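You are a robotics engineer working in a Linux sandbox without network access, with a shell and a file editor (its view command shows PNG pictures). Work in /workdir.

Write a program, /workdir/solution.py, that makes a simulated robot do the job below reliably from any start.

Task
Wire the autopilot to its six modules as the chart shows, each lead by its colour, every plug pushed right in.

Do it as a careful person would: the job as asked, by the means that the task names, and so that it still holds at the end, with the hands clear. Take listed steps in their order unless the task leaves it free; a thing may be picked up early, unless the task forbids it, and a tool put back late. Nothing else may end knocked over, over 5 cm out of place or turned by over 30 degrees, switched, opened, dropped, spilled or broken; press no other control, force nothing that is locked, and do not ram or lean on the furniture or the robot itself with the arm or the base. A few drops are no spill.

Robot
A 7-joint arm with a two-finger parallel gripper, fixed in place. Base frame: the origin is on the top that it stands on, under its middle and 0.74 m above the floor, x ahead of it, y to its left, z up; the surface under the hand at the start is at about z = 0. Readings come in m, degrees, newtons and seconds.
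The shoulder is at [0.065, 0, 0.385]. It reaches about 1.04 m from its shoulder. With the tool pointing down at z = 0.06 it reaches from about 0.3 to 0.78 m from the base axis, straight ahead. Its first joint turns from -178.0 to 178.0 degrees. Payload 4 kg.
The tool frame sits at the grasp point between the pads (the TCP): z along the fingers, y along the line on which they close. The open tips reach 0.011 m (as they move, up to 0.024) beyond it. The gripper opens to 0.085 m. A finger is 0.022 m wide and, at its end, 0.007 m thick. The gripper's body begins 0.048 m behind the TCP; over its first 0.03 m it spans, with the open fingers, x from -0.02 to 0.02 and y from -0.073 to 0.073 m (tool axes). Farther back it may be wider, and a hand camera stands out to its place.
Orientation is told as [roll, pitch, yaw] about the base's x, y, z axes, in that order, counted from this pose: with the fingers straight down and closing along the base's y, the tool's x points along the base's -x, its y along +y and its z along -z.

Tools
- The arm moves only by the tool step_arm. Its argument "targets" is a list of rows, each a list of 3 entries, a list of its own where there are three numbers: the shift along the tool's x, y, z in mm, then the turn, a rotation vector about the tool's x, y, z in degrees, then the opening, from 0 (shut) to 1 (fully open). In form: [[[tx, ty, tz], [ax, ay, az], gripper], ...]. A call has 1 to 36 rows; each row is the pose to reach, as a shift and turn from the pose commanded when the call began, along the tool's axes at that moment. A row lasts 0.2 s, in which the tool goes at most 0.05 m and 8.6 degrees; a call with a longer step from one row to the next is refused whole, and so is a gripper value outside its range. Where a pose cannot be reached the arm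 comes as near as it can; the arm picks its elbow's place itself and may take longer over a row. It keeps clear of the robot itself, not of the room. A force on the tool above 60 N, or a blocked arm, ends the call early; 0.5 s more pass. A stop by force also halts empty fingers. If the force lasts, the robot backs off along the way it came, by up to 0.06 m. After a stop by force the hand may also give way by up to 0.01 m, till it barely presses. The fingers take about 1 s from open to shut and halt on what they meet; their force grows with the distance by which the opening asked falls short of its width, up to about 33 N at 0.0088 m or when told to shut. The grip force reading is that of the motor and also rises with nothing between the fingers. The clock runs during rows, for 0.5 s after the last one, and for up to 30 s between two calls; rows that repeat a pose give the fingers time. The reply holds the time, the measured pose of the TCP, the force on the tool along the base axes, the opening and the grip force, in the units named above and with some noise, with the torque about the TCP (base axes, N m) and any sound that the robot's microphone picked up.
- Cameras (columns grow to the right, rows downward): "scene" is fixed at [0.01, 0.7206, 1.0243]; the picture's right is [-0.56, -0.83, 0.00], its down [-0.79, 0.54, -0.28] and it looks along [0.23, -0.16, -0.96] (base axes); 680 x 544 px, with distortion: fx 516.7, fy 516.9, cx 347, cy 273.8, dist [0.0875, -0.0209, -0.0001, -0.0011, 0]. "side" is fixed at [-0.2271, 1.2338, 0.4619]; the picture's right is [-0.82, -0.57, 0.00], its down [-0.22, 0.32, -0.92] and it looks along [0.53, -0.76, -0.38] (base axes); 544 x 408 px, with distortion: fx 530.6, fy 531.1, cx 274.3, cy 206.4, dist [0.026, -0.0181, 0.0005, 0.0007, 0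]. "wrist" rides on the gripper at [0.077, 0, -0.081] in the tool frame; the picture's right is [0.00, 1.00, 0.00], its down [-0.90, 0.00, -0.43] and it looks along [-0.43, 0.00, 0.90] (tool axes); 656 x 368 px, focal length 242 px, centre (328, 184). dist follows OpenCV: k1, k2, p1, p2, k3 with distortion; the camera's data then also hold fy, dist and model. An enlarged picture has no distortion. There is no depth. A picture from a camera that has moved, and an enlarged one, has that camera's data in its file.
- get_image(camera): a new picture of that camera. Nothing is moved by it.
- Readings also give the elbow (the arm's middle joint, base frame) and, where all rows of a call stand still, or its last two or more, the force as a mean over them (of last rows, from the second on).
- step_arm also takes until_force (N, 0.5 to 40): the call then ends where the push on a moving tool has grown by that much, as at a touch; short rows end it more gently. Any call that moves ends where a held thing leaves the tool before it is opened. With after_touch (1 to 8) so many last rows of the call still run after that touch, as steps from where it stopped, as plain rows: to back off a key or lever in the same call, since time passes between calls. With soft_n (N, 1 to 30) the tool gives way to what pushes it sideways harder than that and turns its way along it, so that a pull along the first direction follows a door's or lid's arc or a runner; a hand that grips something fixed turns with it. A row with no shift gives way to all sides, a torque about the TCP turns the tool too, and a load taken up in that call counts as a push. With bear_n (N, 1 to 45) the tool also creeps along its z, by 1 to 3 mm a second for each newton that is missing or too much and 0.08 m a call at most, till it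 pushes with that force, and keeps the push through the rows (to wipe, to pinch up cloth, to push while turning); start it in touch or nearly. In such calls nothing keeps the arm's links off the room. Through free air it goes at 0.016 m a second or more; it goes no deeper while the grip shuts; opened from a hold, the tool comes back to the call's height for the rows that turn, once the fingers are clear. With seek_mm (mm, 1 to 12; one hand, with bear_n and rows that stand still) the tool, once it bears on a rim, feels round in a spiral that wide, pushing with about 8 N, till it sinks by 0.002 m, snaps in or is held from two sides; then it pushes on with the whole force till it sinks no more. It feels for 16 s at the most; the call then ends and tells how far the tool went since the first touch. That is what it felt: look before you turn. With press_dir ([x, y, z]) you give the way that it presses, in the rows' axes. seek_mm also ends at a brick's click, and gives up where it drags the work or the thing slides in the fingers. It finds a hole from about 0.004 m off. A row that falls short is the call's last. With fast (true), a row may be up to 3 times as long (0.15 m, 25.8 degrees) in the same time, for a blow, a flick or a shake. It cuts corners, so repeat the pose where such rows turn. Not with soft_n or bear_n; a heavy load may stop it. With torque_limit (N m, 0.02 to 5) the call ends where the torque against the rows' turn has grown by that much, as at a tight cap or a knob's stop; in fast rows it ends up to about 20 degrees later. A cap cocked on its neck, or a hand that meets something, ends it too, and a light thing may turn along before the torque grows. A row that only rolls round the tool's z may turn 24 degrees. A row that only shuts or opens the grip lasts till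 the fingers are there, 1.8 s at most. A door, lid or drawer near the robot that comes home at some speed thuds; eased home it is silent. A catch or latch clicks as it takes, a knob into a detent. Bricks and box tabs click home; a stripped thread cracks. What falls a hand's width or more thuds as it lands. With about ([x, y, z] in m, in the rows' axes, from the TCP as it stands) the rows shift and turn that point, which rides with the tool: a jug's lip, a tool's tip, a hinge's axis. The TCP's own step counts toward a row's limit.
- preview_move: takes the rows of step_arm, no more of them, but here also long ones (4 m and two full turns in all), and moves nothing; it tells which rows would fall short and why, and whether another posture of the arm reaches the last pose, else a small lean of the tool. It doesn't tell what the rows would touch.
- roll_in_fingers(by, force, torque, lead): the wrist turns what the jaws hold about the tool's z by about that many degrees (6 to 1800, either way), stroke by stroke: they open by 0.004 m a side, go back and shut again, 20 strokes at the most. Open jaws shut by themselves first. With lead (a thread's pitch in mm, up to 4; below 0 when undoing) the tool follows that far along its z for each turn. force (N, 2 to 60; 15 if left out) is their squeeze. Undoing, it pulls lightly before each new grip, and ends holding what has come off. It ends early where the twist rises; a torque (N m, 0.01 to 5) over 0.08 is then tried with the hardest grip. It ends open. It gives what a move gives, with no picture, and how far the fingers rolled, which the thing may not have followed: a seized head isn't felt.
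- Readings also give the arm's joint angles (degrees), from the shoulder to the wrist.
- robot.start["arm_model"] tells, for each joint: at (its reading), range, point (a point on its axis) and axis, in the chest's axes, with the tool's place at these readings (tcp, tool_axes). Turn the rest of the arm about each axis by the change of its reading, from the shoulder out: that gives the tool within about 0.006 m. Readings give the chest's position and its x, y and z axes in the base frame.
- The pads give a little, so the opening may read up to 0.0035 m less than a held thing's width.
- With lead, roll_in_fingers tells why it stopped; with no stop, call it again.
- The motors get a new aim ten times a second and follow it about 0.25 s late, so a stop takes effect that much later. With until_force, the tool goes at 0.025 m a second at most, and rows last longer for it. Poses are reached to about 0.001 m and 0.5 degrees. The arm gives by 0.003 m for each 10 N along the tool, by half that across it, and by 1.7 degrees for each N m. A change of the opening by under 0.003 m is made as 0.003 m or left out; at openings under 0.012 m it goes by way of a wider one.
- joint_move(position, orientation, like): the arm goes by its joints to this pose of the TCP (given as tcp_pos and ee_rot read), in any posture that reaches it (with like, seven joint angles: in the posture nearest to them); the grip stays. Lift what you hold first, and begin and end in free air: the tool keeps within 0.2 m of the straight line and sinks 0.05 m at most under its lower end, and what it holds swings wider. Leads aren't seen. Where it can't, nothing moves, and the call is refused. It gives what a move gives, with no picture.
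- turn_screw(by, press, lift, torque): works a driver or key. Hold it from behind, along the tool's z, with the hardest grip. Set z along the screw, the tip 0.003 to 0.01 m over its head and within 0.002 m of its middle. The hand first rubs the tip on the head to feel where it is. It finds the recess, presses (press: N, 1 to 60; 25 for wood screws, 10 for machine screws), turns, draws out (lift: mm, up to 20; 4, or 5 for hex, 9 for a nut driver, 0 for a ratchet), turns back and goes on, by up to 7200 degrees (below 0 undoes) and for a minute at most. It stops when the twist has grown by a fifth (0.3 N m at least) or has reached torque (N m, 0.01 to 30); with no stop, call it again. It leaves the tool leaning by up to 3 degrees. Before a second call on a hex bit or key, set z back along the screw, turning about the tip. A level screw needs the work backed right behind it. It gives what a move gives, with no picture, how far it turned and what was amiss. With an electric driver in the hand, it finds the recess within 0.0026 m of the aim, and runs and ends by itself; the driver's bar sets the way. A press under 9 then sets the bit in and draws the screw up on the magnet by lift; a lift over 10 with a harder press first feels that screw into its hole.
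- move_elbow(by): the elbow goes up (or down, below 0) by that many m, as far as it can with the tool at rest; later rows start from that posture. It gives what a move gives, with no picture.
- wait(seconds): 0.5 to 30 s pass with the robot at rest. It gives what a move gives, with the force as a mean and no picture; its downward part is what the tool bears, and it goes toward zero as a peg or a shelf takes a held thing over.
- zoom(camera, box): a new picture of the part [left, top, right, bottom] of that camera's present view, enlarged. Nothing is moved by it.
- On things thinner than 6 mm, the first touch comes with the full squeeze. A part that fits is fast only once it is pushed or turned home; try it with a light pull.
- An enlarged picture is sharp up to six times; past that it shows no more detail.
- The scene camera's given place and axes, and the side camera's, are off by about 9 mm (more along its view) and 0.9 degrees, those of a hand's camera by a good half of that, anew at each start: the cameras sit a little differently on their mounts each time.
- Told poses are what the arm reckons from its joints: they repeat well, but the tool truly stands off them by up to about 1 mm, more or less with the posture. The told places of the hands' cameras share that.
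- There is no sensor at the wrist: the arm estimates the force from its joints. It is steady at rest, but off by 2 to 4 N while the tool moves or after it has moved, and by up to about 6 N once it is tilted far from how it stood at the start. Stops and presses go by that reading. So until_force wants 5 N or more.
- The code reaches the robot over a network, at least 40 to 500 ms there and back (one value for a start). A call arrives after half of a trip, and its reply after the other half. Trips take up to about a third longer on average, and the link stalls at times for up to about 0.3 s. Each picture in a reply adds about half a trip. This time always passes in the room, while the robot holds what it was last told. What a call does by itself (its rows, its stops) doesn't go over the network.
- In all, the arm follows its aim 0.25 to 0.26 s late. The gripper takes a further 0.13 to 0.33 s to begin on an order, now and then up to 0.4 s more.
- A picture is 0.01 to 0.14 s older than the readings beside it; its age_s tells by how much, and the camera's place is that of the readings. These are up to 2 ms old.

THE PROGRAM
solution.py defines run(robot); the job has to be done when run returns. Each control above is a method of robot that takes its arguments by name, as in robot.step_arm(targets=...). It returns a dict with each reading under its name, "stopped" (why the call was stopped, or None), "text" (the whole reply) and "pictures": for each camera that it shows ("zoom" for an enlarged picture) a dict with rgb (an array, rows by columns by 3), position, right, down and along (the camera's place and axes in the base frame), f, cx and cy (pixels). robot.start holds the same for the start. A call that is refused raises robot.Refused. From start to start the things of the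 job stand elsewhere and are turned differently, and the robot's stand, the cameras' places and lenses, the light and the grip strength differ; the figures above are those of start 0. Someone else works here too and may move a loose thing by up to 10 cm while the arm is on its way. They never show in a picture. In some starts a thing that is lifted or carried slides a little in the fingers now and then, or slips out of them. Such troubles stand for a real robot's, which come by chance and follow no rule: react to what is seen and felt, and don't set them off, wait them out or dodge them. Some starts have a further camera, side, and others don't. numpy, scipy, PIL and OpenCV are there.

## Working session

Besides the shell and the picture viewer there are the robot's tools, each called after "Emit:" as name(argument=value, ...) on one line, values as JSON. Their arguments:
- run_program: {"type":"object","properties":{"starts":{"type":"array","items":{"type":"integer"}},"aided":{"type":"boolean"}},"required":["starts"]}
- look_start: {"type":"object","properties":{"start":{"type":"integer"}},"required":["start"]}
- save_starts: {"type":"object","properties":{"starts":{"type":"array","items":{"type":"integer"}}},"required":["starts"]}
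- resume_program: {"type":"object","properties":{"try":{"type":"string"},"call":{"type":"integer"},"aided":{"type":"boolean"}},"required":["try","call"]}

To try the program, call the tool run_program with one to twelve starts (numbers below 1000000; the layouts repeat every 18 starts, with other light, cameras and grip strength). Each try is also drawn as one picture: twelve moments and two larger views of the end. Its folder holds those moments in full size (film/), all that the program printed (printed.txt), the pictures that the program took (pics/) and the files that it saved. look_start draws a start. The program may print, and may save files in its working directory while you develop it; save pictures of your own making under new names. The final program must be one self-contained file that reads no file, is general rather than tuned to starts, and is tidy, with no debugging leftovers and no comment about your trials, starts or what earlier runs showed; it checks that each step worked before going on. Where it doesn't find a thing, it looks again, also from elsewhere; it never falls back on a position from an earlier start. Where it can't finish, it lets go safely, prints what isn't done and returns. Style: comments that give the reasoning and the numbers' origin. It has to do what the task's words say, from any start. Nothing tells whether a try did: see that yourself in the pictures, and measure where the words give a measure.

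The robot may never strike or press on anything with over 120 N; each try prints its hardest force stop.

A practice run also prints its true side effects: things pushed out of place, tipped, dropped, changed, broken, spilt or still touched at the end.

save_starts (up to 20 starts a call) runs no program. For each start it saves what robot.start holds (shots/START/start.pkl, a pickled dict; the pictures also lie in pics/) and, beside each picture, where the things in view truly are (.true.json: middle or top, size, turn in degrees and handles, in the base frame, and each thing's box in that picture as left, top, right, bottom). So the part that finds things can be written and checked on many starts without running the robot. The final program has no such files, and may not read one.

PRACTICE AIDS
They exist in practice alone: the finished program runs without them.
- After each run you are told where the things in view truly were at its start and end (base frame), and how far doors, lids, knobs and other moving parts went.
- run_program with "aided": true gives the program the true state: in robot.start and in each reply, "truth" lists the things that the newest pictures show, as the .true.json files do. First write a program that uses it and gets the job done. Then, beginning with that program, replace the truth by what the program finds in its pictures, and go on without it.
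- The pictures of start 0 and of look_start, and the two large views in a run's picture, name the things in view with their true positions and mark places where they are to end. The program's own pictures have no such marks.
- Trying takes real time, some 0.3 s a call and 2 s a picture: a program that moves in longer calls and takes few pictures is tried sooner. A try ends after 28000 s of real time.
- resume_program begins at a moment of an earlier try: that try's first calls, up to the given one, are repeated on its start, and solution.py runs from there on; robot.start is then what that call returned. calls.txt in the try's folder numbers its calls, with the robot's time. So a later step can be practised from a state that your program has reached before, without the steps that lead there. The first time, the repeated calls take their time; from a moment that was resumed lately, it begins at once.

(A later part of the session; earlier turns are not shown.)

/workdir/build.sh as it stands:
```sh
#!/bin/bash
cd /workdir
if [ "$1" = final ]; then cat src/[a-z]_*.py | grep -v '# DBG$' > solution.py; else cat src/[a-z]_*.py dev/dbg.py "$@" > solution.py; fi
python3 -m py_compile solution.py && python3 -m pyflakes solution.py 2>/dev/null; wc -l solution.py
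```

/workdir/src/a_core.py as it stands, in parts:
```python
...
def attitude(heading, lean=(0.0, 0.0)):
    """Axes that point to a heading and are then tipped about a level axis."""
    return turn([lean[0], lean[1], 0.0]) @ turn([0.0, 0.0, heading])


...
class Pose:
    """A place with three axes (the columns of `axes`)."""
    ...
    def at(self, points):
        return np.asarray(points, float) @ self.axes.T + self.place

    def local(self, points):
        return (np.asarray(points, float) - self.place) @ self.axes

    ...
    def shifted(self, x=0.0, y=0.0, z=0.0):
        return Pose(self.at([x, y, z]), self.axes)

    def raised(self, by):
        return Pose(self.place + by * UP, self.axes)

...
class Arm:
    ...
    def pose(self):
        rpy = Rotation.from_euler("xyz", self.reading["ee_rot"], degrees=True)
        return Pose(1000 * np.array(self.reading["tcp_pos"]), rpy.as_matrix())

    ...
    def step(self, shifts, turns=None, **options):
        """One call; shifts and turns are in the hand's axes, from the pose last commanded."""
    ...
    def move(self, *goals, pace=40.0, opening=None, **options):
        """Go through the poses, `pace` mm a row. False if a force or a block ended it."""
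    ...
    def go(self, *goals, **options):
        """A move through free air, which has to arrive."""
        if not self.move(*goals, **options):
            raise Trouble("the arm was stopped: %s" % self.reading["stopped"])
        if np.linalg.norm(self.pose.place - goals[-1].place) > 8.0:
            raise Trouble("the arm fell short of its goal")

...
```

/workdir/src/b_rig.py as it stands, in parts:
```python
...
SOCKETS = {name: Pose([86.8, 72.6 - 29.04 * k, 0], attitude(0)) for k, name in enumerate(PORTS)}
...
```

Emit:
run_program(starts=[4,0,8,6])

```text
start 4: the program crashed; ended at 70 s after 39 calls; force stops 0; side effects: none; picture: runs/007_start4/film.png
truly, at the start (base frame, m): red signal lead middle [0.3, 0.72, 0.011]; red plug middle [0.419, 0.72, 0.014], turned 90.0 degrees; red plug middle [0.18, 0.72, 0.014], turned 90.0 degrees; yellow signal lead middle [0.3, 0.185, 0.011]; yellow plug middle [0.419, 0.185, 0.014], turned 90.0 degrees; yellow plug middle [0.18, 0.185, 0.014], turned 90.0 degrees; blue signal lead middle [0.3, 0.615, 0.011]; blue plug middle [0.419, 0.615, 0.014], turned 90.0 degrees; blue plug middle [0.18, 0.615, 0.014], turned 90.0 degrees; green signal lead middle [0.3, 0.08, 0.011]; green plug middle [0.419, 0.08, 0.014], turned 90.0 degrees; green plug middle [0.18, 0.08, 0.014], turned 90.0 degrees; white signal lead middle [0.3, 0.133, 0.011]; white plug middle [0.419, 0.133, 0.014], turned 90.0 degrees; white plug middle [0.18, 0.133, 0.014], turned 90.0 degrees; purple signal lead middle [0.3, 0.667, 0.011]
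truly, at the end (base frame, m): red signal lead middle [0.3, 0.72, 0.011]; red plug middle [0.419, 0.72, 0.014], turned 90.0 degrees; red plug middle [0.18, 0.72, 0.014], turned 90.0 degrees; yellow signal lead middle [0.3, 0.185, 0.011]; yellow plug middle [0.419, 0.185, 0.014], turned 90.0 degrees; yellow plug middle [0.18, 0.185, 0.014], turned 90.0 degrees; blue signal lead middle [0.241, 0.403, 0.019]; blue plug middle [0.124, 0.423, 0.006], turned -97.0 degrees; blue plug middle [0.357, 0.379, 0.023], turned -97.0 degrees; green signal lead middle [0.3, 0.08, 0.011]; green plug middle [0.42, 0.08, 0.014], turned 90.0 degrees; green plug middle [0.18, 0.08, 0.014], turned 90.0 degrees; white signal lead middle [0.3, 0.133, 0.011]; white plug middle [0.419, 0.133, 0.014], turned 90.0 degrees; white plug middle [0.18, 0.133, 0.014], turned 90.0 degrees; purple signal lead middle [0.3, 0.667, 0.011]
   3.5 coarse [301. 402.  30.   0.   0.  -1.] 0.65
   5.1 [TELEM, RC IN, CAM, I2C, GPS port, MOTOR] [301.7 401.2  29.1   0.    0.    0.8] [ 0.   0.1 -0.2 -0.  -0.1 -0. ]
   6.4 [RC IN, CAM, I2C, GPS port] [299.6 402.1  28.5   0.    0.   -0.4] [ 0.2 -1.3 -0.5  0.3 -0.6  1. ]
   9.7 [RECEIVER, ESC, CAMERA] [299.6 400.2  28.4   0.    0.   -0.4] [-1.7 -1.3 -0.3  0.3 -0.6  1. ]
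  15.9 [GPS, MODEM, RANGE] [300.  400.   29.5   0.    0.   -0.7] [-1.7 -0.7 -1.2  0.2 -0.6  1.3]
  22.0 rig [300.  400.   30.7   0.    0.   -0.7] [-1.7 -0.2 -2.3  0.2 -0.6  1.3] 30.70
  30.6 spot blue [[0.44, [-116.  214.  -17.    2.   -0.  179.]], [0.35, [115. 212. -17.   2.  -0.   0.]]]
  38.3 spot blue [[0.65, [-119.  215.  -17.   -6.   -0. -180.]]]
  41.6 plug blue [-118.8  215.7  -18.2    0.9    0.3 -179.9] [0.72, 0.17]
  50.5 grip 13.90 lean 0.59 [ 0.7  0.8 -0.1  0.1 -0.2  0.2] [ 1.1 -0.4  1.8]
TROUBLE blue the arm fell short of its goal
Traceback (most recent call last):
  File "solution.py", line 797, in run
    job.connect(colour, port, None)
    ~~~~~~~~~~~^^^^^^^^^^^^^^^^^^^^
  File "solution.py", line 785, in connect
    self.push(name, self.aim(name, colour, held))
                    ~~~~~~~~^^^^^^^^^^^^^^^^^^^^
  File "solution.py", line 731, in aim
    self.arm.go(socket.shifted(-12, side, 80), pace=15.0)
    ~~~~~~~~~~~^^^^^^^^^^^^^^^^^^^^^^^^^^^^^^^^^^^^^^^^^^
  File "solution.py", line 193, in go
    raise Trouble("the arm fell short of its goal")
<run_path>.Trouble: the arm fell short of its goal

During handling of the above exception, another exception occurred:

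Traceback (most recent call last):
  File "solution.py", line 801, in run
    job.let_go()
    ~~~~~~~~~~^^
  File "solution.py", line 777, in let_go
    self.arm.go(here.shifted(z=12), here.shifted(z=50), pace=12.0)
    ~~~~~~~~~~~^^^^^^^^^^^^^^^^^^^^^^^^^^^^^^^^^^^^^^^^^^^^^^^^^^^
  File "solution.py", line 193, in go
    raise Trouble("the arm fell short of its goal")
<run_path>.Trouble: the arm fell short of its goal

start 0: the program crashed; ended at 73 s after 41 calls; force stops 0; side effects: none; picture: runs/007_start0/film.png
truly, at the start (base frame, m): red signal lead middle [0.272, 0.828, 0.011]; red plug middle [0.391, 0.833, 0.014], turned 92.0 degrees; red plug middle [0.152, 0.825, 0.014], turned 92.0 degrees; yellow signal lead middle [0.291, 0.294, 0.011]; yellow plug middle [0.41, 0.298, 0.014], turned 92.0 degrees; yellow plug middle [0.171, 0.29, 0.014], turned 92.0 degrees; blue signal lead middle [0.275, 0.723, 0.011]; blue plug middle [0.395, 0.728, 0.014], turned 92.0 degrees; blue plug middle [0.156, 0.72, 0.014], turned 92.0 degrees; green signal lead middle [0.294, 0.189, 0.011]; green plug middle [0.414, 0.193, 0.014], turned 92.0 degrees; green plug middle [0.175, 0.185, 0.014], turned 92.0 degrees; white signal lead middle [0.292, 0.242, 0.011]; white plug middle [0.412, 0.246, 0.014], turned 92.0 degrees; white plug middle [0.173, 0.238, 0.014], turned 92.0 degrees; purple signal lead middle [0.274, 0.776, 0.011]
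truly, at the end (base frame, m): red signal lead middle [0.272, 0.828, 0.011]; red plug middle [0.391, 0.833, 0.014], turned 92.0 degrees; red plug middle [0.152, 0.825, 0.014], turned 92.0 degrees; yellow signal lead middle [0.291, 0.294, 0.011]; yellow plug middle [0.41, 0.298, 0.014], turned 92.0 degrees; yellow plug middle [0.171, 0.29, 0.014], turned 92.0 degrees; blue signal lead middle [0.232, 0.514, 0.026]; blue plug middle [0.115, 0.529, 0.006], turned -94.0 degrees; blue plug middle [0.347, 0.498, 0.044], turned -90.0 degrees; green signal lead middle [0.294, 0.189, 0.011]; green plug middle [0.414, 0.193, 0.014], turned 92.0 degrees; green plug middle [0.175, 0.185, 0.014], turned 92.0 degrees; white signal lead middle [0.292, 0.242, 0.011]; white plug middle [0.412, 0.246, 0.014], turned 92.0 degrees; white plug middle [0.173, 0.238, 0.014], turned 92.0 degrees; purple signal lead middle [0.274, 0.776, 0.011]
   3.2 coarse [285. 508.  30.   0.   0.   0.] 0.70
   4.9 [TELEM, RC IN, CAM, I2C, GPS port] [286.2 508.3  32.6   0.    0.    2. ] [-0.  -0.3  0.6  0.   0.   0. ]
   6.2 [RC IN, CAM, I2C, GPS port] [286.6 507.7  33.2   0.    0.    2. ] [-0.9 -0.1  0.3 -0.2  0.1  0.1]
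   9.6 [RECEIVER, ESC, CAMERA] [283.1 508.6  33.3   0.    0.    2. ] [-0.3 -3.4 -1.1 -0.2  0.3  0.1]
  15.8 [GPS, MODEM, RANGE] [283.1 508.9  32.7   0.    0.    2.1] [-0.  -3.7 -0.5 -0.1  0.3 -0. ]
  22.6 rig [283.1 508.9  30.7   0.    0.    2.1] [ 0.  -4.5  1.2 -0.1  0.3 -0. ] 30.70
  31.4 spot blue [[0.47, [-114.  215.  -17.   -3.   -1.  179.]], [0.39, [117. 215. -17.  -0.  -2.  -0.]]]
  39.0 spot blue [[0.63, [-116.  215.  -17.   -1.   -3. -180.]]]
  42.6 plug blue [-115.7  214.8  -17.5   -0.2    0.4 -179.9] [0.70, 0.69]
  53.1 grip 14.00 lean 0.50 [-0.3  0.1  0.1  0.1  0.3 -0.1] [-1.6 -1.2  4.6]
TROUBLE blue the arm fell short of its goal
Traceback (most recent call last):
  File "solution.py", line 797, in run
    job.connect(colour, port, None)
    ~~~~~~~~~~~^^^^^^^^^^^^^^^^^^^^
  File "solution.py", line 785, in connect
    self.push(name, self.aim(name, colour, held))
                    ~~~~~~~~^^^^^^^^^^^^^^^^^^^^
  File "solution.py", line 731, in aim
    self.arm.go(socket.shifted(-12, side, 80), pace=15.0)
    ~~~~~~~~~~~^^^^^^^^^^^^^^^^^^^^^^^^^^^^^^^^^^^^^^^^^^
  File "solution.py", line 193, in go
    raise Trouble("the arm fell short of its goal")
<run_path>.Trouble: the arm fell short of its goal

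During handling of the above exception, another exception occurred:

Traceback (most recent call last):
  File "solution.py", line 801, in run
    job.let_go()
    ~~~~~~~~~~^^
  File "solution.py", line 777, in let_go
    self.arm.go(here.shifted(z=12), here.shifted(z=50), pace=12.0)
    ~~~~~~~~~~~^^^^^^^^^^^^^^^^^^^^^^^^^^^^^^^^^^^^^^^^^^^^^^^^^^^
  File "solution.py", line 193, in go
    raise Trouble("the arm fell short of its goal")
<run_path>.Trouble: the arm fell short of its goal

start 8: the program crashed; ended at 68 s after 37 calls; force stops 0; side effects: none; picture: runs/007_start8/film.png
truly, at the start (base frame, m): red signal lead middle [0.305, 0.041, 0.011]; red plug middle [0.389, 0.126, 0.014], turned 135.0 degrees; red plug middle [0.22, -0.043, 0.014], turned 135.0 degrees; yellow signal lead middle [0.683, -0.337, 0.011]; yellow plug middle [0.767, -0.253, 0.014], turned 135.0 degrees; yellow plug middle [0.598, -0.422, 0.014], turned 135.0 degrees; blue signal lead middle [0.379, -0.033, 0.011]; blue plug middle [0.464, 0.052, 0.014], turned 135.0 degrees; blue plug middle [0.294, -0.117, 0.014], turned 135.0 degrees; green signal lead middle [0.757, -0.412, 0.011]; green plug middle [0.842, -0.327, 0.014], turned 135.0 degrees; green plug middle [0.672, -0.496, 0.014], turned 135.0 degrees; white signal lead middle [0.72, -0.374, 0.011]; white plug middle [0.804, -0.29, 0.014], turned 135.0 degrees; white plug middle [0.635, -0.458, 0.014], turned 135.0 degrees; purple signal lead middle [0.342, 0.004, 0.011]
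truly, at the end (base frame, m): red signal lead middle [0.305, 0.041, 0.011]; red plug middle [0.389, 0.126, 0.014], turned 135.0 degrees; red plug middle [0.22, -0.043, 0.014], turned 135.0 degrees; yellow signal lead middle [0.683, -0.337, 0.011]; yellow plug middle [0.767, -0.253, 0.014], turned 135.0 degrees; yellow plug middle [0.598, -0.422, 0.014], turned 135.0 degrees; blue signal lead middle [0.5, -0.221, 0.019]; blue plug middle [0.59, -0.143, 0.023], turned 133.0 degrees; blue plug middle [0.41, -0.297, 0.006], turned 133.0 degrees; green signal lead middle [0.757, -0.412, 0.011]; green plug middle [0.842, -0.327, 0.014], turned 135.0 degrees; green plug middle [0.672, -0.496, 0.014], turned 135.0 degrees; white signal lead middle [0.72, -0.374, 0.011]; white plug middle [0.804, -0.29, 0.014], turned 135.0 degrees; white plug middle [0.635, -0.458, 0.014], turned 135.0 degrees; purple signal lead middle [0.342, 0.004, 0.011]
  10.0 coarse [ 526. -183.   30.    0.    0.   42.] 0.67
  11.6 [TELEM, RC IN, CAM] [ 530.1 -180.    31.6    0.     0.    43.9] [ 0.  -0.3  0.3  0.  -0.   0. ]
  12.8 [RC IN, CAM, I2C, GPS port] [ 532.6 -179.8   31.8    0.     0.    44.4] [-0.5  0.5  0.3 -0.4 -0.2 -0.4]
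  20.8 [RECEIVER, ESC, CAMERA] [ 530.  -185.    31.4    0.     0.    44.6] [-2.4 -4.4 -1.9 -0.3 -0.1 -0.6]
  26.7 [GPS, MODEM, RANGE] [ 530.1 -185.3   31.5    0.     0.    44.5] [-2.9 -4.6 -1.7 -0.4 -0.1 -0.5]
  32.6 rig [ 530.1 -185.3   31.     0.     0.    44.5] [-2.9 -4.8 -1.2 -0.4 -0.1 -0.5] 31.00
  36.1 spot blue [[0.44, [-117.  214.  -17.    5.   -2.  180.]], [0.37, [114. 214. -17.   0.  -2.  -1.]]]
  40.1 spot blue [[0.68, [114. 215. -17.  -1.  -3.  -0.]]]
  43.6 plug blue [114.2 215.5 -17.3  -0.6   0.1  -0.2] [0.70, 0.26]
  51.6 grip 14.10 lean 0.13 [ 0.1 -0.2  0.  -0.4 -0.1 -0.2] [ 0.8 -1.   2.6]
TROUBLE blue the arm fell short of its goal
Traceback (most recent call last):
  File "solution.py", line 797, in run
    job.connect(colour, port, None)
    ~~~~~~~~~~~^^^^^^^^^^^^^^^^^^^^
  File "solution.py", line 785, in connect
    self.push(name, self.aim(name, colour, held))
                    ~~~~~~~~^^^^^^^^^^^^^^^^^^^^
  File "solution.py", line 731, in aim
    self.arm.go(socket.shifted(-12, side, 80), pace=15.0)
    ~~~~~~~~~~~^^^^^^^^^^^^^^^^^^^^^^^^^^^^^^^^^^^^^^^^^^
  File "solution.py", line 193, in go
    raise Trouble("the arm fell short of its goal")
<run_path>.Trouble: the arm fell short of its goal

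During handling of the above exception, another exception occurred:

Traceback (most recent call last):
  File "solution.py", line 801, in run
    job.let_go()
    ~~~~~~~~~~^^
  File "solution.py", line 777, in let_go
    self.arm.go(here.shifted(z=12), here.shifted(z=50), pace=12.0)
    ~~~~~~~~~~~^^^^^^^^^^^^^^^^^^^^^^^^^^^^^^^^^^^^^^^^^^^^^^^^^^^
  File "solution.py", line 193, in go
    raise Trouble("the arm fell short of its goal")
<run_path>.Trouble: the arm fell short of its goal

start 6: the program crashed; ended at 80 s after 43 calls; force stops 0; side effects: none; picture: runs/007_start6/film.png
truly, at the start (base frame, m): red signal lead middle [0.749, 0.338, 0.011]; red plug middle [0.831, 0.251, 0.014], turned 43.0 degrees; red plug middle [0.667, 0.425, 0.014], turned 43.0 degrees; yellow signal lead middle [0.358, -0.027, 0.011]; yellow plug middle [0.44, -0.115, 0.014], turned 43.0 degrees; yellow plug middle [0.277, 0.06, 0.014], turned 43.0 degrees; blue signal lead middle [0.672, 0.266, 0.011]; blue plug middle [0.754, 0.179, 0.014], turned 43.0 degrees; blue plug middle [0.591, 0.354, 0.014], turned 43.0 degrees; green signal lead middle [0.281, -0.099, 0.011]; green plug middle [0.363, -0.186, 0.014], turned 43.0 degrees; green plug middle [0.2, -0.012, 0.014], turned 43.0 degrees; white signal lead middle [0.32, -0.063, 0.011]; white plug middle [0.402, -0.15, 0.014], turned 43.0 degrees; white plug middle [0.239, 0.024, 0.014], turned 43.0 degrees; purple signal lead middle [0.71, 0.302, 0.011]
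truly, at the end (base frame, m): red signal lead middle [0.749, 0.338, 0.011]; red plug middle [0.831, 0.251, 0.014], turned 43.0 degrees; red plug middle [0.667, 0.425, 0.014], turned 43.0 degrees; yellow signal lead middle [0.358, -0.027, 0.011]; yellow plug middle [0.44, -0.115, 0.014], turned 43.0 degrees; yellow plug middle [0.277, 0.06, 0.014], turned 43.0 degrees; blue signal lead middle [0.484, 0.158, 0.021]; blue plug middle [0.419, 0.256, 0.006], turned -142.0 degrees; blue plug middle [0.544, 0.056, 0.03], turned -146.0 degrees; green signal lead middle [0.281, -0.099, 0.011]; green plug middle [0.363, -0.186, 0.014], turned 43.0 degrees; green plug middle [0.2, -0.012, 0.014], turned 43.0 degrees; white signal lead middle [0.32, -0.063, 0.011]; white plug middle [0.402, -0.15, 0.014], turned 43.0 degrees; white plug middle [0.239, 0.024, 0.014], turned 43.0 degrees; purple signal lead middle [0.71, 0.302, 0.011]
  10.0 coarse [508. 119.  30.   0.   0. -49.] 0.56
  12.3 [TELEM, RC IN, CAM] [512.  116.2  27.4   0.    0.  -47.1] [-0.   0.2 -0.6 -0.  -0.   0. ]
  14.3 [RC IN, CAM, I2C, GPS port] [512.3 116.2  26.8   0.    0.  -47. ] [ 0.5  0.1 -0.2 -0.  -0.1 -0.1]
  17.5 [RECEIVER, ESC, CAMERA] [515.4 119.4  26.7   0.    0.  -47. ] [ 4.6 -0.4 -0.3 -0.   0.  -0.1]
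  23.5 [GPS, MODEM, RANGE] [515.2 119.5  26.5   0.    0.  -47. ] [ 4.4 -0.3 -0.2  0.   0.  -0.1]
  28.8 rig [515.2 119.5  30.7   0.    0.  -47. ] [ 4.4  1.4 -4.   0.   0.  -0.1] 30.70
  38.0 spot blue [[0.43, [-117.  214.  -17.    3.   -5.  179.]], [0.36, [114. 213. -17.   2.  -1.   1.]]]
  45.7 spot blue [[0.70, [-117.  216.  -17.   -4.   -3. -180.]]]
  48.7 plug blue [-116.2  215.5  -16.6   -0.4   -1.   180. ] [0.69, 0.67]
  59.3 grip 14.00 lean 0.24 [-0.1 -1.5  0.8 -0.3 -0.   0. ] [ 0.6 -0.7  0.1]
TROUBLE blue the arm fell short of its goal
Traceback (most recent call last):
  File "solution.py", line 797, in run
    job.connect(colour, port, None)
    ~~~~~~~~~~~^^^^^^^^^^^^^^^^^^^^
  File "solution.py", line 785, in connect
    self.push(name, self.aim(name, colour, held))
                    ~~~~~~~~^^^^^^^^^^^^^^^^^^^^
  File "solution.py", line 731, in aim
    self.arm.go(socket.shifted(-12, side, 80), pace=15.0)
    ~~~~~~~~~~~^^^^^^^^^^^^^^^^^^^^^^^^^^^^^^^^^^^^^^^^^^
  File "solution.py", line 193, in go
    raise Trouble("the arm fell short of its goal")
<run_path>.Trouble: the arm fell short of its goal

During handling of the above exception, another exception occurred:

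Traceback (most recent call last):
  File "solution.py", line 801, in run
    job.let_go()
    ~~~~~~~~~~^^
  File "solution.py", line 777, in let_go
    self.arm.go(here.shifted(z=12), here.shifted(z=50), pace=12.0)
    ~~~~~~~~~~~^^^^^^^^^^^^^^^^^^^^^^^^^^^^^^^^^^^^^^^^^^^^^^^^^^^
  File "solution.py", line 193, in go
    raise Trouble("the arm fell short of its goal")
<run_path>.Trouble: the arm fell short of its goal
```

```bash
cd /workdir && tail -8 runs/007_start4/calls.txt | cut -c1-420; ls runs/007_start4 runs/007_start4/film
```

```text
32 50.5 s step_arm
33 53.9 s step_arm
34 58.7 s step_arm
35 59.7 s step_arm
36 64.8 s step_arm
37 66.0 s step_arm
38 68.5 s step_arm
39 70.3 s step_arm
runs/007_start4:
calls.txt
d001_spot.pkl
d002_spot.pkl
d003_plug.pkl
film
film.png
pics
printed.txt
solution.py

runs/007_start4/film:
00_0s.png
01_0s.png
02_5s.png
03_15s.png
04_21s.png
05_27s.png
06_44s.png
07_50s.png
08_59s.png
09_65s.png
10_70s.png
11_70s.png
```

View /workdir/runs/007_start4/film.png

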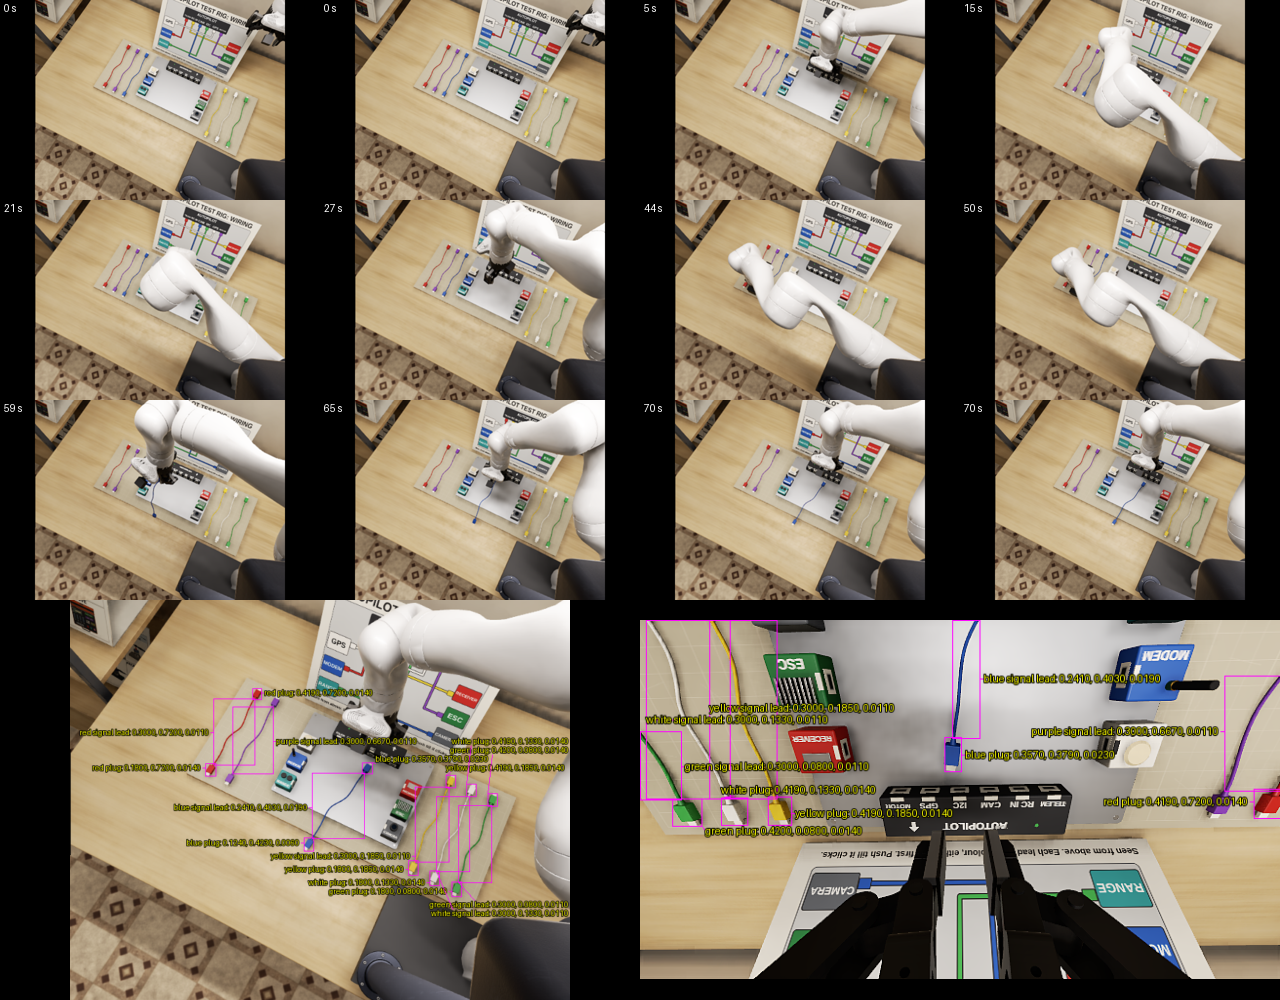

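```bash
cd /workdir && cat > dev/dbg.py <<'E'


import pickle as _pk
_J=[None,0]
_LF=open('log.txt','w'); _CF=open('moves.txt','w')
def hook(job):
    _J[0]=job
    arm=job.arm; step=arm.step
    def logged(shifts,turns=None,**o):
        p=arm.pose; t0=arm.reading['time_s']; r=step(shifts,turns,**o)
        print('%6.1f %4.1fs %2d rows'%(r['time_s'],r['time_s']-t0,len(shifts)),'miss',arm.pose.place-p.at(shifts[-1]),'at',arm.pose.place,'h %.1f t %.1f'%(arm.pose.heading,arm.pose.tilt),'F',arm.force,'w %.1f'%arm.width,'q',np.round(r['joint angles']).astype(int),r.get('heard',''),r['stopped'] or '',*[l for l in r['text'].split('\n') if not l.startswith(('time_s','tcp_pos','ee_rot','contact_f','wrist_t','grip_w','finger_f','joint a','elbow','chest','mean f','heard'))],file=_CF,flush=True)
        return r
    arm.step=logged
def _f(a):
    if isinstance(a,(float,np.floating)): return '%.2f'%a
    if isinstance(a,(list,tuple)): return '['+', '.join(_f(x) for x in a)+']'
    if isinstance(a,dict): return '{'+', '.join(k+':'+_f(x) for k,x in a.items())+'}'
    return str(a)
def log(*a):
    r=_J[0].arm.reading
    print('%6.1f'%r['time_s'],*[_f(x) for x in a],file=_LF,flush=True)
def dump(name,**k):
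    _J[1]+=1
    k['q']=_J[0].arm.reading['joint angles']; k['t']=_J[0].arm.reading['time_s']
    _pk.dump(k,open('d%03d_%s.pkl'%(_J[1],name),'wb'))
def vd(view):
    return dict(rgb=view.rgb.astype(np.uint8),told=(view.told.place,view.told.axes),cam=(view.camera.place,view.camera.axes),focal=view.focal,centre=view.centre)
def pd(p): return (p.place,p.axes)
def pr(p): return np.r_[p.place,Rotation.from_matrix(p.axes).as_rotvec(degrees=True)]
np.set_printoptions(precision=1,suppress=True,linewidth=200)
E
cat > dev/e6.py <<'E'
def run(robot):
    robot.start.setdefault('arm_model',{'point':[[0.06, 0.0, -0.1283], [0.0654, -0.0005, 0.0], [0.0797, 0.0919, 0.1886], [0.0814, 0.1843, 0.3777], [0.0525, 0.357, 0.2645], [0.0409, 0.445, 0.2067], [0.0408, 0.4451, 0.0393]],'tcp': [0.0408, 0.4452, -0.1028]})
    print(robot.start['text'], list(robot.start.get('pictures',{})))
    arm=Arm(robot); arm.opening=0
    s=Pose([300,400,30.7],attitude(-0.7))*SOCKETS['CAM']
    g=s.shifted(-12,-24,80)
    print(arm.move(g,pace=15.0),g.place,arm.reading['text'])
E
./build.sh dev/e6.py
```

```text
841 solution.py
```

Emit:
resume_program(try="007_start4", call=36)

```text
start 4: the program ran to its end; ended at 66 s after 1 calls; force stops 0; side effects: rig blue lead b is still touched; picture: runs/008_start4/film.png
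truly, at the start (base frame, m): red signal lead middle [0.3, 0.72, 0.011]; red plug middle [0.419, 0.72, 0.014], turned 90.0 degrees; red plug middle [0.18, 0.72, 0.014], turned 90.0 degrees; yellow signal lead middle [0.3, 0.185, 0.011]; yellow plug middle [0.419, 0.185, 0.014], turned 90.0 degrees; yellow plug middle [0.18, 0.185, 0.014], turned 90.0 degrees; blue signal lead middle [0.3, 0.615, 0.011]; blue plug middle [0.419, 0.615, 0.014], turned 90.0 degrees; blue plug middle [0.18, 0.615, 0.014], turned 90.0 degrees; green signal lead middle [0.3, 0.08, 0.011]; green plug middle [0.419, 0.08, 0.014], turned 90.0 degrees; green plug middle [0.18, 0.08, 0.014], turned 90.0 degrees; white signal lead middle [0.3, 0.133, 0.011]; white plug middle [0.419, 0.133, 0.014], turned 90.0 degrees; white plug middle [0.18, 0.133, 0.014], turned 90.0 degrees; purple signal lead middle [0.3, 0.667, 0.011]
truly, at the end (base frame, m): red signal lead middle [0.3, 0.72, 0.011]; red plug middle [0.419, 0.72, 0.014], turned 90.0 degrees; red plug middle [0.18, 0.72, 0.014], turned 90.0 degrees; yellow signal lead middle [0.3, 0.185, 0.011]; yellow plug middle [0.419, 0.185, 0.014], turned 90.0 degrees; yellow plug middle [0.18, 0.185, 0.014], turned 90.0 degrees; blue signal lead middle [0.254, 0.406, 0.05]; blue plug middle [0.137, 0.422, 0.01], turned -90.0 degrees; blue plug middle [0.372, 0.39, 0.087], turned -90.0 degrees; green signal lead middle [0.3, 0.08, 0.011]; green plug middle [0.42, 0.08, 0.014], turned 90.0 degrees; green plug middle [0.18, 0.08, 0.014], turned 90.0 degrees; white signal lead middle [0.3, 0.133, 0.011]; white plug middle [0.419, 0.133, 0.014], turned 90.0 degrees; white plug middle [0.18, 0.133, 0.014], turned 90.0 degrees; purple signal lead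 middle [0.3, 0.667, 0.011]
time_s: 64.8
tcp_pos: [0.3426, 0.414, 0.0907]
ee_rot: [0.1, 0.2, -0.5]
contact_force: [0.4, -1.2, -0.8]
wrist_torque: [0.12, 0.17, -0.14]
grip_width: 0.0139
finger_force: 43.4
joint angles: [49.9, 50.2, -8.8, 95.0, 11.4, 35.6, 114.7]
elbow: [0.272, 0.243, 0.655]
joints allow a turn about the tool's z of: [350.0, -100.0]
chest position: [-0.0001, -0.0, 0.3847]
chest axes: [[1.0, 0.0, 0.0], [0.0, 1.0, 0.0], [0.0, 0.0, 1.0]] []
True [374.7 389.6 110.7] time_s: 66.0
tcp_pos: [0.3656, 0.3905, 0.1067]
ee_rot: [-0.5, 0.8, -0.1]
contact_force: [-9.8, 2.6, -5.3]
wrist_torque: [0.02, 0.34, -0.1]
grip_width: 0.0139
finger_force: 42.7
joint angles: [45.3, 48.5, -10.2, 94.9, 11.8, 38.5, 118.4]
elbow: [0.2849, 0.22, 0.6641]
joints allow a turn about the tool's z of: [360.0, -100.0]
chest position: [-0.0001, -0.0, 0.3847]
chest axes: [[1.0, 0.0, 0.0], [0.0, 1.0, -0.0001], [0.0, 0.0001, 1.0]]
```

```bash
cd /workdir && cat > dev/e6.py <<'E'
MODEL={'point':[[0.06, 0.0, -0.1283], [0.0654, -0.0005, 0.0], [0.0797, 0.0919, 0.1886], [0.0814, 0.1843, 0.3777], [0.0525, 0.357, 0.2645], [0.0409, 0.445, 0.2067], [0.0408, 0.4451, 0.0393]],'tcp': [0.0408, 0.4452, -0.1028]}
def run(robot):
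    robot.start.setdefault('arm_model',MODEL)
    arm=Arm(robot); arm.opening=0
    rig=Pose([300,400,30.7],attitude(-0.7))
    s=rig*SOCKETS['CAM']
    def truth():
        t=robot.get_image(camera='side')['truth']
        t=t['things'] if isinstance(t,dict) else t
        p=min([x for x in t if x['name']=='blue plug'],key=lambda x:x['centre'][0])
        return rig.local(np.array(p['centre'])*1000).round(),p.get('yaw'),p.get('tilt'),p['foot_top_z']
    for path in ([(147,220),(147,200),(70,140),(25,85),(25,20)],
                 [(110,220),(110,200),(55,140),(25,85),(25,20)],
                 [(60,220),(60,200),(35,140),(25,85),(25,20)]):
        arm.go(s.shifted(-path[0][0],0,300),pace=25)
        for b,h in path:
            arm.move(s.shifted(-b,0,h),pace=14)
            print(b,h,*truth(),arm.force)
        print()
        arm.go(s.shifted(-30,0,100),s.shifted(-100,0,220),pace=25)
E
./build.sh dev/e6.py
```

```text
854 solution.py
```

Emit:
resume_program(try="007_start4", call=35, aided=true)

```text
start 4: the program ran to its end; ended at 99 s after 36 calls; force stops 0; side effects: rig blue lead b is still touched; picture: runs/009_start4/film.png
truly, at the start (base frame, m): red signal lead middle [0.3, 0.72, 0.011]; red plug middle [0.419, 0.72, 0.014], turned 90.0 degrees; red plug middle [0.18, 0.72, 0.014], turned 90.0 degrees; yellow signal lead middle [0.3, 0.185, 0.011]; yellow plug middle [0.419, 0.185, 0.014], turned 90.0 degrees; yellow plug middle [0.18, 0.185, 0.014], turned 90.0 degrees; blue signal lead middle [0.3, 0.615, 0.011]; blue plug middle [0.419, 0.615, 0.014], turned 90.0 degrees; blue plug middle [0.18, 0.615, 0.014], turned 90.0 degrees; green signal lead middle [0.3, 0.08, 0.011]; green plug middle [0.419, 0.08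, 0.014], turned 90.0 degrees; green plug middle [0.18, 0.08, 0.014], turned 90.0 degrees; white signal lead middle [0.3, 0.133, 0.011]; white plug middle [0.419, 0.133, 0.014], turned 90.0 degrees; white plug middle [0.18, 0.133, 0.014], turned 90.0 degrees; purple signal lead middle [0.3, 0.667, 0.011]
truly, at the end (base frame, m): red signal lead middle [0.3, 0.72, 0.011]; red plug middle [0.419, 0.72, 0.014], turned 90.0 degrees; red plug middle [0.18, 0.72, 0.014], turned 90.0 degrees; yellow signal lead middle [0.3, 0.185, 0.011]; yellow plug middle [0.419, 0.185, 0.014], turned 90.0 degrees; yellow plug middle [0.18, 0.185, 0.014], turned 90.0 degrees; blue signal lead middle [0.24, 0.417, 0.146]; blue plug middle [0.257, 0.416, 0.037], turned -93.0 degrees; blue plug middle [0.293, 0.416, 0.232], turned -91.0 degrees; green signal lead middle [0.3, 0.08, 0.011]; green plug middle [0.419, 0.08, 0.014], turned 90.0 degrees; green plug middle [0.18, 0.08, 0.014], turned 90.0 degrees; white signal lead middle [0.3, 0.133, 0.011]; white plug middle [0.419, 0.133, 0.014], turned 90.0 degrees; white plug middle [0.18, 0.133, 0.014], turned 90.0 degrees; purple signal lead middle [0.3, 0.667, 0.011]
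147 220 [-129.   17.   -2.] -92.0 3 [0.015, 0.043] [ 0.2 -0.7  0.2]
147 200 [-129.   16.   -9.] -92.0 16 [0.008, 0.037] [ 0.5  0.1 -1.4]
70 140 [-129.   16.   -9.] -92.0 15 [0.008, 0.037] [0.5 0.7 0.1]
25 85 [-125.   16.   -8.] -91.0 4 [0.009, 0.036] [-1.3  0.1 -0.3]
25 20 [-124.   16.   -8.] -91.0 9 [0.008, 0.037] [ 2.2 -1.1  0.7]

110 220 [-82.  15.  -1.] -92.0 11 [0.016, 0.045] [ 1.6 -1.7  0. ]
110 200 [-87.  15.  -2.] -92.0 33 [0.015, 0.043] [ 0.9 -0.1  1.1]
55 140 [-90.  15.  -4.] -92.0 45 [0.014, 0.04] [ 0.8 -2.3  0.3]
25 85 [-89.  15.  -3.] -92.0 42 [0.014, 0.041] [-0.1 -0.5 -0.6]
25 20 [-89.  15.  -3.] -92.0 41 [0.014, 0.041] [-0.3  0.   1.2]

60 220 [-27.  15.   0.] -93.0 23 [0.017, 0.046] [ 0.  -2.2 -1. ]
60 200 [-30.  16.  -4.] -92.0 45 [0.014, 0.04] [ 0.8 -0.5 -0.4]
35 140 [-35.  16.  -8.] -92.0 78 [0.016, 0.031] [-0.9 -1.8 -2.1]
25 85 [-36.  16.  -9.] -92.0 90 [0.017, 0.027] [-0.4 -0.3 -0.3]
25 20 [-36.  16.  -9.] -92.0 90 [0.017, 0.027] [ 0.8 -2.   0.6]
```

```bash
cd /workdir && python3 - <<'E'
s=open('dev/e6.py').read()
i=s.index("    for path in")
s=s[:i]+'''    for path in ([(167,225),(117,185),(57,135),(17,90),(0,70),(20,60),(28,20)],
                 [(180,225),(117,185),(57,135),(17,90),(0,70),(20,60),(28,20)],
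                 [(150,225),(107,185),(47,135),(7,90),(-10,70),(20,60),(28,20)],
                 [(167,225),(130,190),(75,135),(25,75),(0,50),(20,55),(28,20)]):
        arm.go(s.shifted(-path[0][0],0,300),pace=25)
        for b,h in path:
            arm.move(s.shifted(-b,0,h),pace=14)
            print(b,h,*truth(),arm.force)
        print()
        arm.go(s.shifted(-30,0,100),s.shifted(-100,0,220),pace=25)
'''
open('dev/e6.py','w').write(s)
E
./build.sh dev/e6.py
```

```text
855 solution.py
```

Emit:
resume_program(try="007_start4", call=35, aided=true)

```text
start 4: the program ran to its end; ended at 124 s after 64 calls; force stops 0; side effects: rig blue lead b is still touched; picture: runs/010_start4/film.png
truly, at the start (base frame, m): red signal lead middle [0.3, 0.72, 0.011]; red plug middle [0.419, 0.72, 0.014], turned 90.0 degrees; red plug middle [0.18, 0.72, 0.014], turned 90.0 degrees; yellow signal lead middle [0.3, 0.185, 0.011]; yellow plug middle [0.419, 0.185, 0.014], turned 90.0 degrees; yellow plug middle [0.18, 0.185, 0.014], turned 90.0 degrees; blue signal lead middle [0.3, 0.615, 0.011]; blue plug middle [0.419, 0.615, 0.014], turned 90.0 degrees; blue plug middle [0.18, 0.615, 0.014], turned 90.0 degrees; green signal lead middle [0.3, 0.08, 0.011]; green plug middle [0.419, 0.08, 0.014], turned 90.0 degrees; green plug middle [0.18, 0.08, 0.014], turned 90.0 degrees; white signal lead middle [0.3, 0.133, 0.011]; white plug middle [0.419, 0.133, 0.014], turned 90.0 degrees; white plug middle [0.18, 0.133, 0.014], turned 90.0 degrees; purple signal lead middle [0.3, 0.667, 0.011]
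truly, at the end (base frame, m): red signal lead middle [0.3, 0.72, 0.011]; red plug middle [0.419, 0.72, 0.014], turned 90.0 degrees; red plug middle [0.18, 0.72, 0.014], turned 90.0 degrees; yellow signal lead middle [0.3, 0.185, 0.011]; yellow plug middle [0.419, 0.185, 0.014], turned 90.0 degrees; yellow plug middle [0.18, 0.185, 0.014], turned 90.0 degrees; blue signal lead middle [0.232, 0.415, 0.145]; blue plug middle [0.203, 0.412, 0.029], turned -93.0 degrees; blue plug middle [0.294, 0.415, 0.231], turned -90.0 degrees; green signal lead middle [0.3, 0.08, 0.011]; green plug middle [0.42, 0.08, 0.014], turned 90.0 degrees; green plug middle [0.18, 0.08, 0.014], turned 90.0 degrees; white signal lead middle [0.3, 0.133, 0.011]; white plug middle [0.419, 0.133, 0.014], turned 90.0 degrees; white plug middle [0.18, 0.133, 0.014], turned 90.0 degrees; purple signal lead middle [0.3, 0.667, 0.011]
167 225 [-145.   18.    3.] -92.0 3 [0.02, 0.048] [ 1.  -1.5 -0.6]
117 185 [-143.   17.   -8.] -92.0 4 [0.009, 0.036] [ 0.3  0.3 -0.1]
57 135 [-141.   17.   -8.] -92.0 8 [0.008, 0.037] [-1.5 -1.9 -0.3]
17 90 [-136.   18.  -11.] -87.0 41 [0.006, 0.034] [-1.   0.3  0.4]
0 70 [-132.   19.  -16.] -87.0 84 [0.008, 0.021] [ 0.6 -1.7 -0.8]
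20 60 [-150.   19.  -17.] -83.0 82 [0.007, 0.021] [ 0.7  0.3 -3. ]
28 20 [-169.   19.  -25.] -83.0 77 [-0.001, 0.014] [-0.8  0.8 -0.8]

180 225 [-153.   15.    0.] -92.0 1 [0.018, 0.045] [ 1.5 -0.2 -1.6]
117 185 [-150.   16.   -8.] -92.0 1 [0.009, 0.036] [ 0.  -1.5 -1. ]
57 135 [-146.   16.   -9.] -92.0 15 [0.008, 0.037] [-0.8  0.  -1.2]
17 90 [-137.   16.  -16.] -87.0 77 [0.007, 0.023] [ 1.8 -2.4  0. ]
0 70 [-133.   16.  -16.] -90.0 84 [0.008, 0.021] [ 0.4  1.  -2.5]
20 60 [-151.   16.  -17.] -86.0 81 [0.007, 0.021] [ 0.1 -0.5 -1.2]
28 20 [-170.   16.  -25.] -83.0 77 [-0.002, 0.014] [ 1.7 -1.  -0.6]

150 225 [-113.    1.   -1.] -90.0 3 [0.017, 0.044] [ 0.7  1.2 -1.1]
107 185 [-125.    3.   -8.] -92.0 12 [0.008, 0.038] [-2.6 -0.5  0.6]
47 135 [-120.   10.   -9.] -83.0 35 [0.006, 0.038] [ 1.1 -0.5 -0.1]
7 90 [-113.   11.  -15.] -62.0 86 [0.009, 0.024] [ 2.4  0.3 -2.1]
-10 70 [-113.    9.  -16.] -68.0 84 [0.008, 0.022] [ 0.1 -0.9 -0.7]
20 60 [-134.    5.  -16.] -57.0 83 [0.008, 0.021] [ 2.8  0.2 -0.4]
28 20 [-148.    4.  -17.] -49.0 85 [0.008, 0.021] [ 0.4  0.3 -0.3]

167 225 [-138.   15.   -2.] -92.0 3 [0.015, 0.043] [-0.2  0.6  0.1]
130 190 [-140.   16.   -9.] -92.0 14 [0.008, 0.037] [ 1.  -2.1 -0.8]
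75 135 [-141.   16.   -9.] -92.0 14 [0.008, 0.037] [ 2.3  1.2 -3.4]
25 75 [-134.   16.   -9.] -92.0 16 [0.008, 0.037] [ 1.9 -0.1 -1.6]
0 50 [-130.   18.  -16.] -78.0 83 [0.008, 0.021] [ 0.1  1.9 -1.1]
20 55 [-147.   18.  -17.] -73.0 83 [0.008, 0.021] [ 0.4 -1.  -1.1]
28 20 [-165.   19.  -22.] -76.0 74 [0.0, 0.019] [-0.8 -0.6 -0.3]
```

```bash
cd /workdir && python3 - <<'E'
s=open('dev/e6.py').read()
i=s.index("    for path in")
s=s[:i]+'''    for name in ('CAM','TELEM','I2C','MOTOR','CAM'):
        s=rig*SOCKETS[name]; side=-np.sign(SOCKETS[name].place[1])
        aim=s.shifted(-12,24*side,0); line=Pose(aim.place,attitude(s.heading-19*side))
        arm.go(line.shifted(-170,0,300),pace=25)
        arm.go(line.shifted(-170,0,225),pace=14); print(name,*truth())
        arm.go(line.shifted(-120,0,185),line.shifted(-60,0,135),line.shifted(-18,0,95),aim.raised(80),pace=14); print('aim',*truth(),arm.force)
        arm.go(s.shifted(-25,0,60),s.shifted(-25,0,20),pace=14); print('pre',*truth(),arm.force)
        arm.go(s.shifted(-25,0,50),s.shifted(-13.5,0,45),pace=14); print('fwd',*truth(),arm.force)
        arm.go(s.shifted(-30,0,100),s.shifted(-100,0,220),s.shifted(-130,0,300),pace=25)
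'''
open('dev/e6.py','w').write(s)
E
./build.sh dev/e6.py
```

```text
854 solution.py
```

Emit:
resume_program(try="007_start4", call=35, aided=true)

```text
start 4: the program ran to its end; ended at 134 s after 50 calls; force stops 0; side effects: rig blue lead b is still touched; picture: runs/011_start4/film.png
truly, at the start (base frame, m): red signal lead middle [0.3, 0.72, 0.011]; red plug middle [0.419, 0.72, 0.014], turned 90.0 degrees; red plug middle [0.18, 0.72, 0.014], turned 90.0 degrees; yellow signal lead middle [0.3, 0.185, 0.011]; yellow plug middle [0.419, 0.185, 0.014], turned 90.0 degrees; yellow plug middle [0.18, 0.185, 0.014], turned 90.0 degrees; blue signal lead middle [0.3, 0.615, 0.011]; blue plug middle [0.419, 0.615, 0.014], turned 90.0 degrees; blue plug middle [0.18, 0.615, 0.014], turned 90.0 degrees; green signal lead middle [0.3, 0.08, 0.011]; green plug middle [0.419, 0.08, 0.014], turned 90.0 degrees; green plug middle [0.18, 0.08, 0.014], turned 90.0 degrees; white signal lead middle [0.3, 0.133, 0.011]; white plug middle [0.419, 0.133, 0.014], turned 90.0 degrees; white plug middle [0.18, 0.133, 0.014], turned 90.0 degrees; purple signal lead middle [0.3, 0.667, 0.011]
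truly, at the end (base frame, m): red signal lead middle [0.3, 0.72, 0.011]; red plug middle [0.419, 0.72, 0.014], turned 90.0 degrees; red plug middle [0.18, 0.72, 0.014], turned 90.0 degrees; yellow signal lead middle [0.3, 0.185, 0.011]; yellow plug middle [0.419, 0.185, 0.014], turned 90.0 degrees; yellow plug middle [0.18, 0.185, 0.014], turned 90.0 degrees; blue signal lead middle [0.216, 0.428, 0.226]; blue plug middle [0.215, 0.45, 0.109], turned -89.0 degrees; blue plug middle [0.264, 0.415, 0.309], turned -91.0 degrees; green signal lead middle [0.3, 0.08, 0.011]; green plug middle [0.419, 0.08, 0.014], turned 90.0 degrees; green plug middle [0.18, 0.08, 0.014], turned 90.0 degrees; white signal lead middle [0.3, 0.133, 0.011]; white plug middle [0.419, 0.133, 0.014], turned 90.0 degrees; white plug middle [0.18, 0.133, 0.014], turned 90.0 degrees; purple signal lead middle [0.3, 0.667, 0.011]
CAM [-144.  -69.    2.] -76.0 5 [0.018, 0.047]
aim [-128.  -69.  -16.] -68.0 83 [0.008, 0.021] [-0.3 -0.1 -0.3]
pre [-140.  -74.  -16.] -48.0 83 [0.008, 0.021] [ 0.5 -1.  -0.1]
fwd [-133.  -70.  -16.] -55.0 83 [0.008, 0.021] [ 0.7  0.5 -1.8]
TELEM [-143.  -22.    1.] -73.0 3 [0.018, 0.045]
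aim [-127.  -16.  -16.] -67.0 84 [0.008, 0.021] [-0.1  0.1  1.1]
pre [-137.  -21.  -16.] -49.0 83 [0.008, 0.021] [ 2.4 -1.  -1.3]
fwd [-131.  -17.  -16.] -54.0 83 [0.008, 0.021] [ 0.4 -0.6  0.1]
I2C [-136.   84.    1.] -111.0 2 [0.018, 0.046]
aim [-122.   80.  -16.] -111.0 84 [0.008, 0.021] [-0.1 -0.6 -0.5]
pre [-136.   87.  -16.] -118.0 83 [0.008, 0.021] [ 1.8 -0.3  0. ]
fwd [-126.   80.  -16.] -125.0 83 [0.008, 0.021] [ 0.6 -1.5 -1.1]
MOTOR [-141.   25.    2.] -111.0 1 [0.019, 0.046]
aim [-125.   20.  -16.] -111.0 84 [0.008, 0.021] [ 1.2 -2.3 -2.2]
pre [-136.   26.  -16.] -117.0 83 [0.008, 0.021] [ 1.6 -0.6 -1.2]
fwd [-128.   20.  -16.] -124.0 83 [0.008, 0.021] [ 0.2 -0.4 -0.6]
CAM [-140.  -86.    2.] -73.0 1 [0.019, 0.046]
aim [-125.  -78.  -16.] -64.0 83 [0.008, 0.021] [ 0.6 -0.6 -0.1]
pre [-134.  -83.  -16.] -47.0 83 [0.008, 0.021] [-0.3 -0.6  0.4]
fwd [-128.  -79.  -16.] -52.0 83 [0.008, 0.021] [ 1.2 -0.4 -0.3]
```

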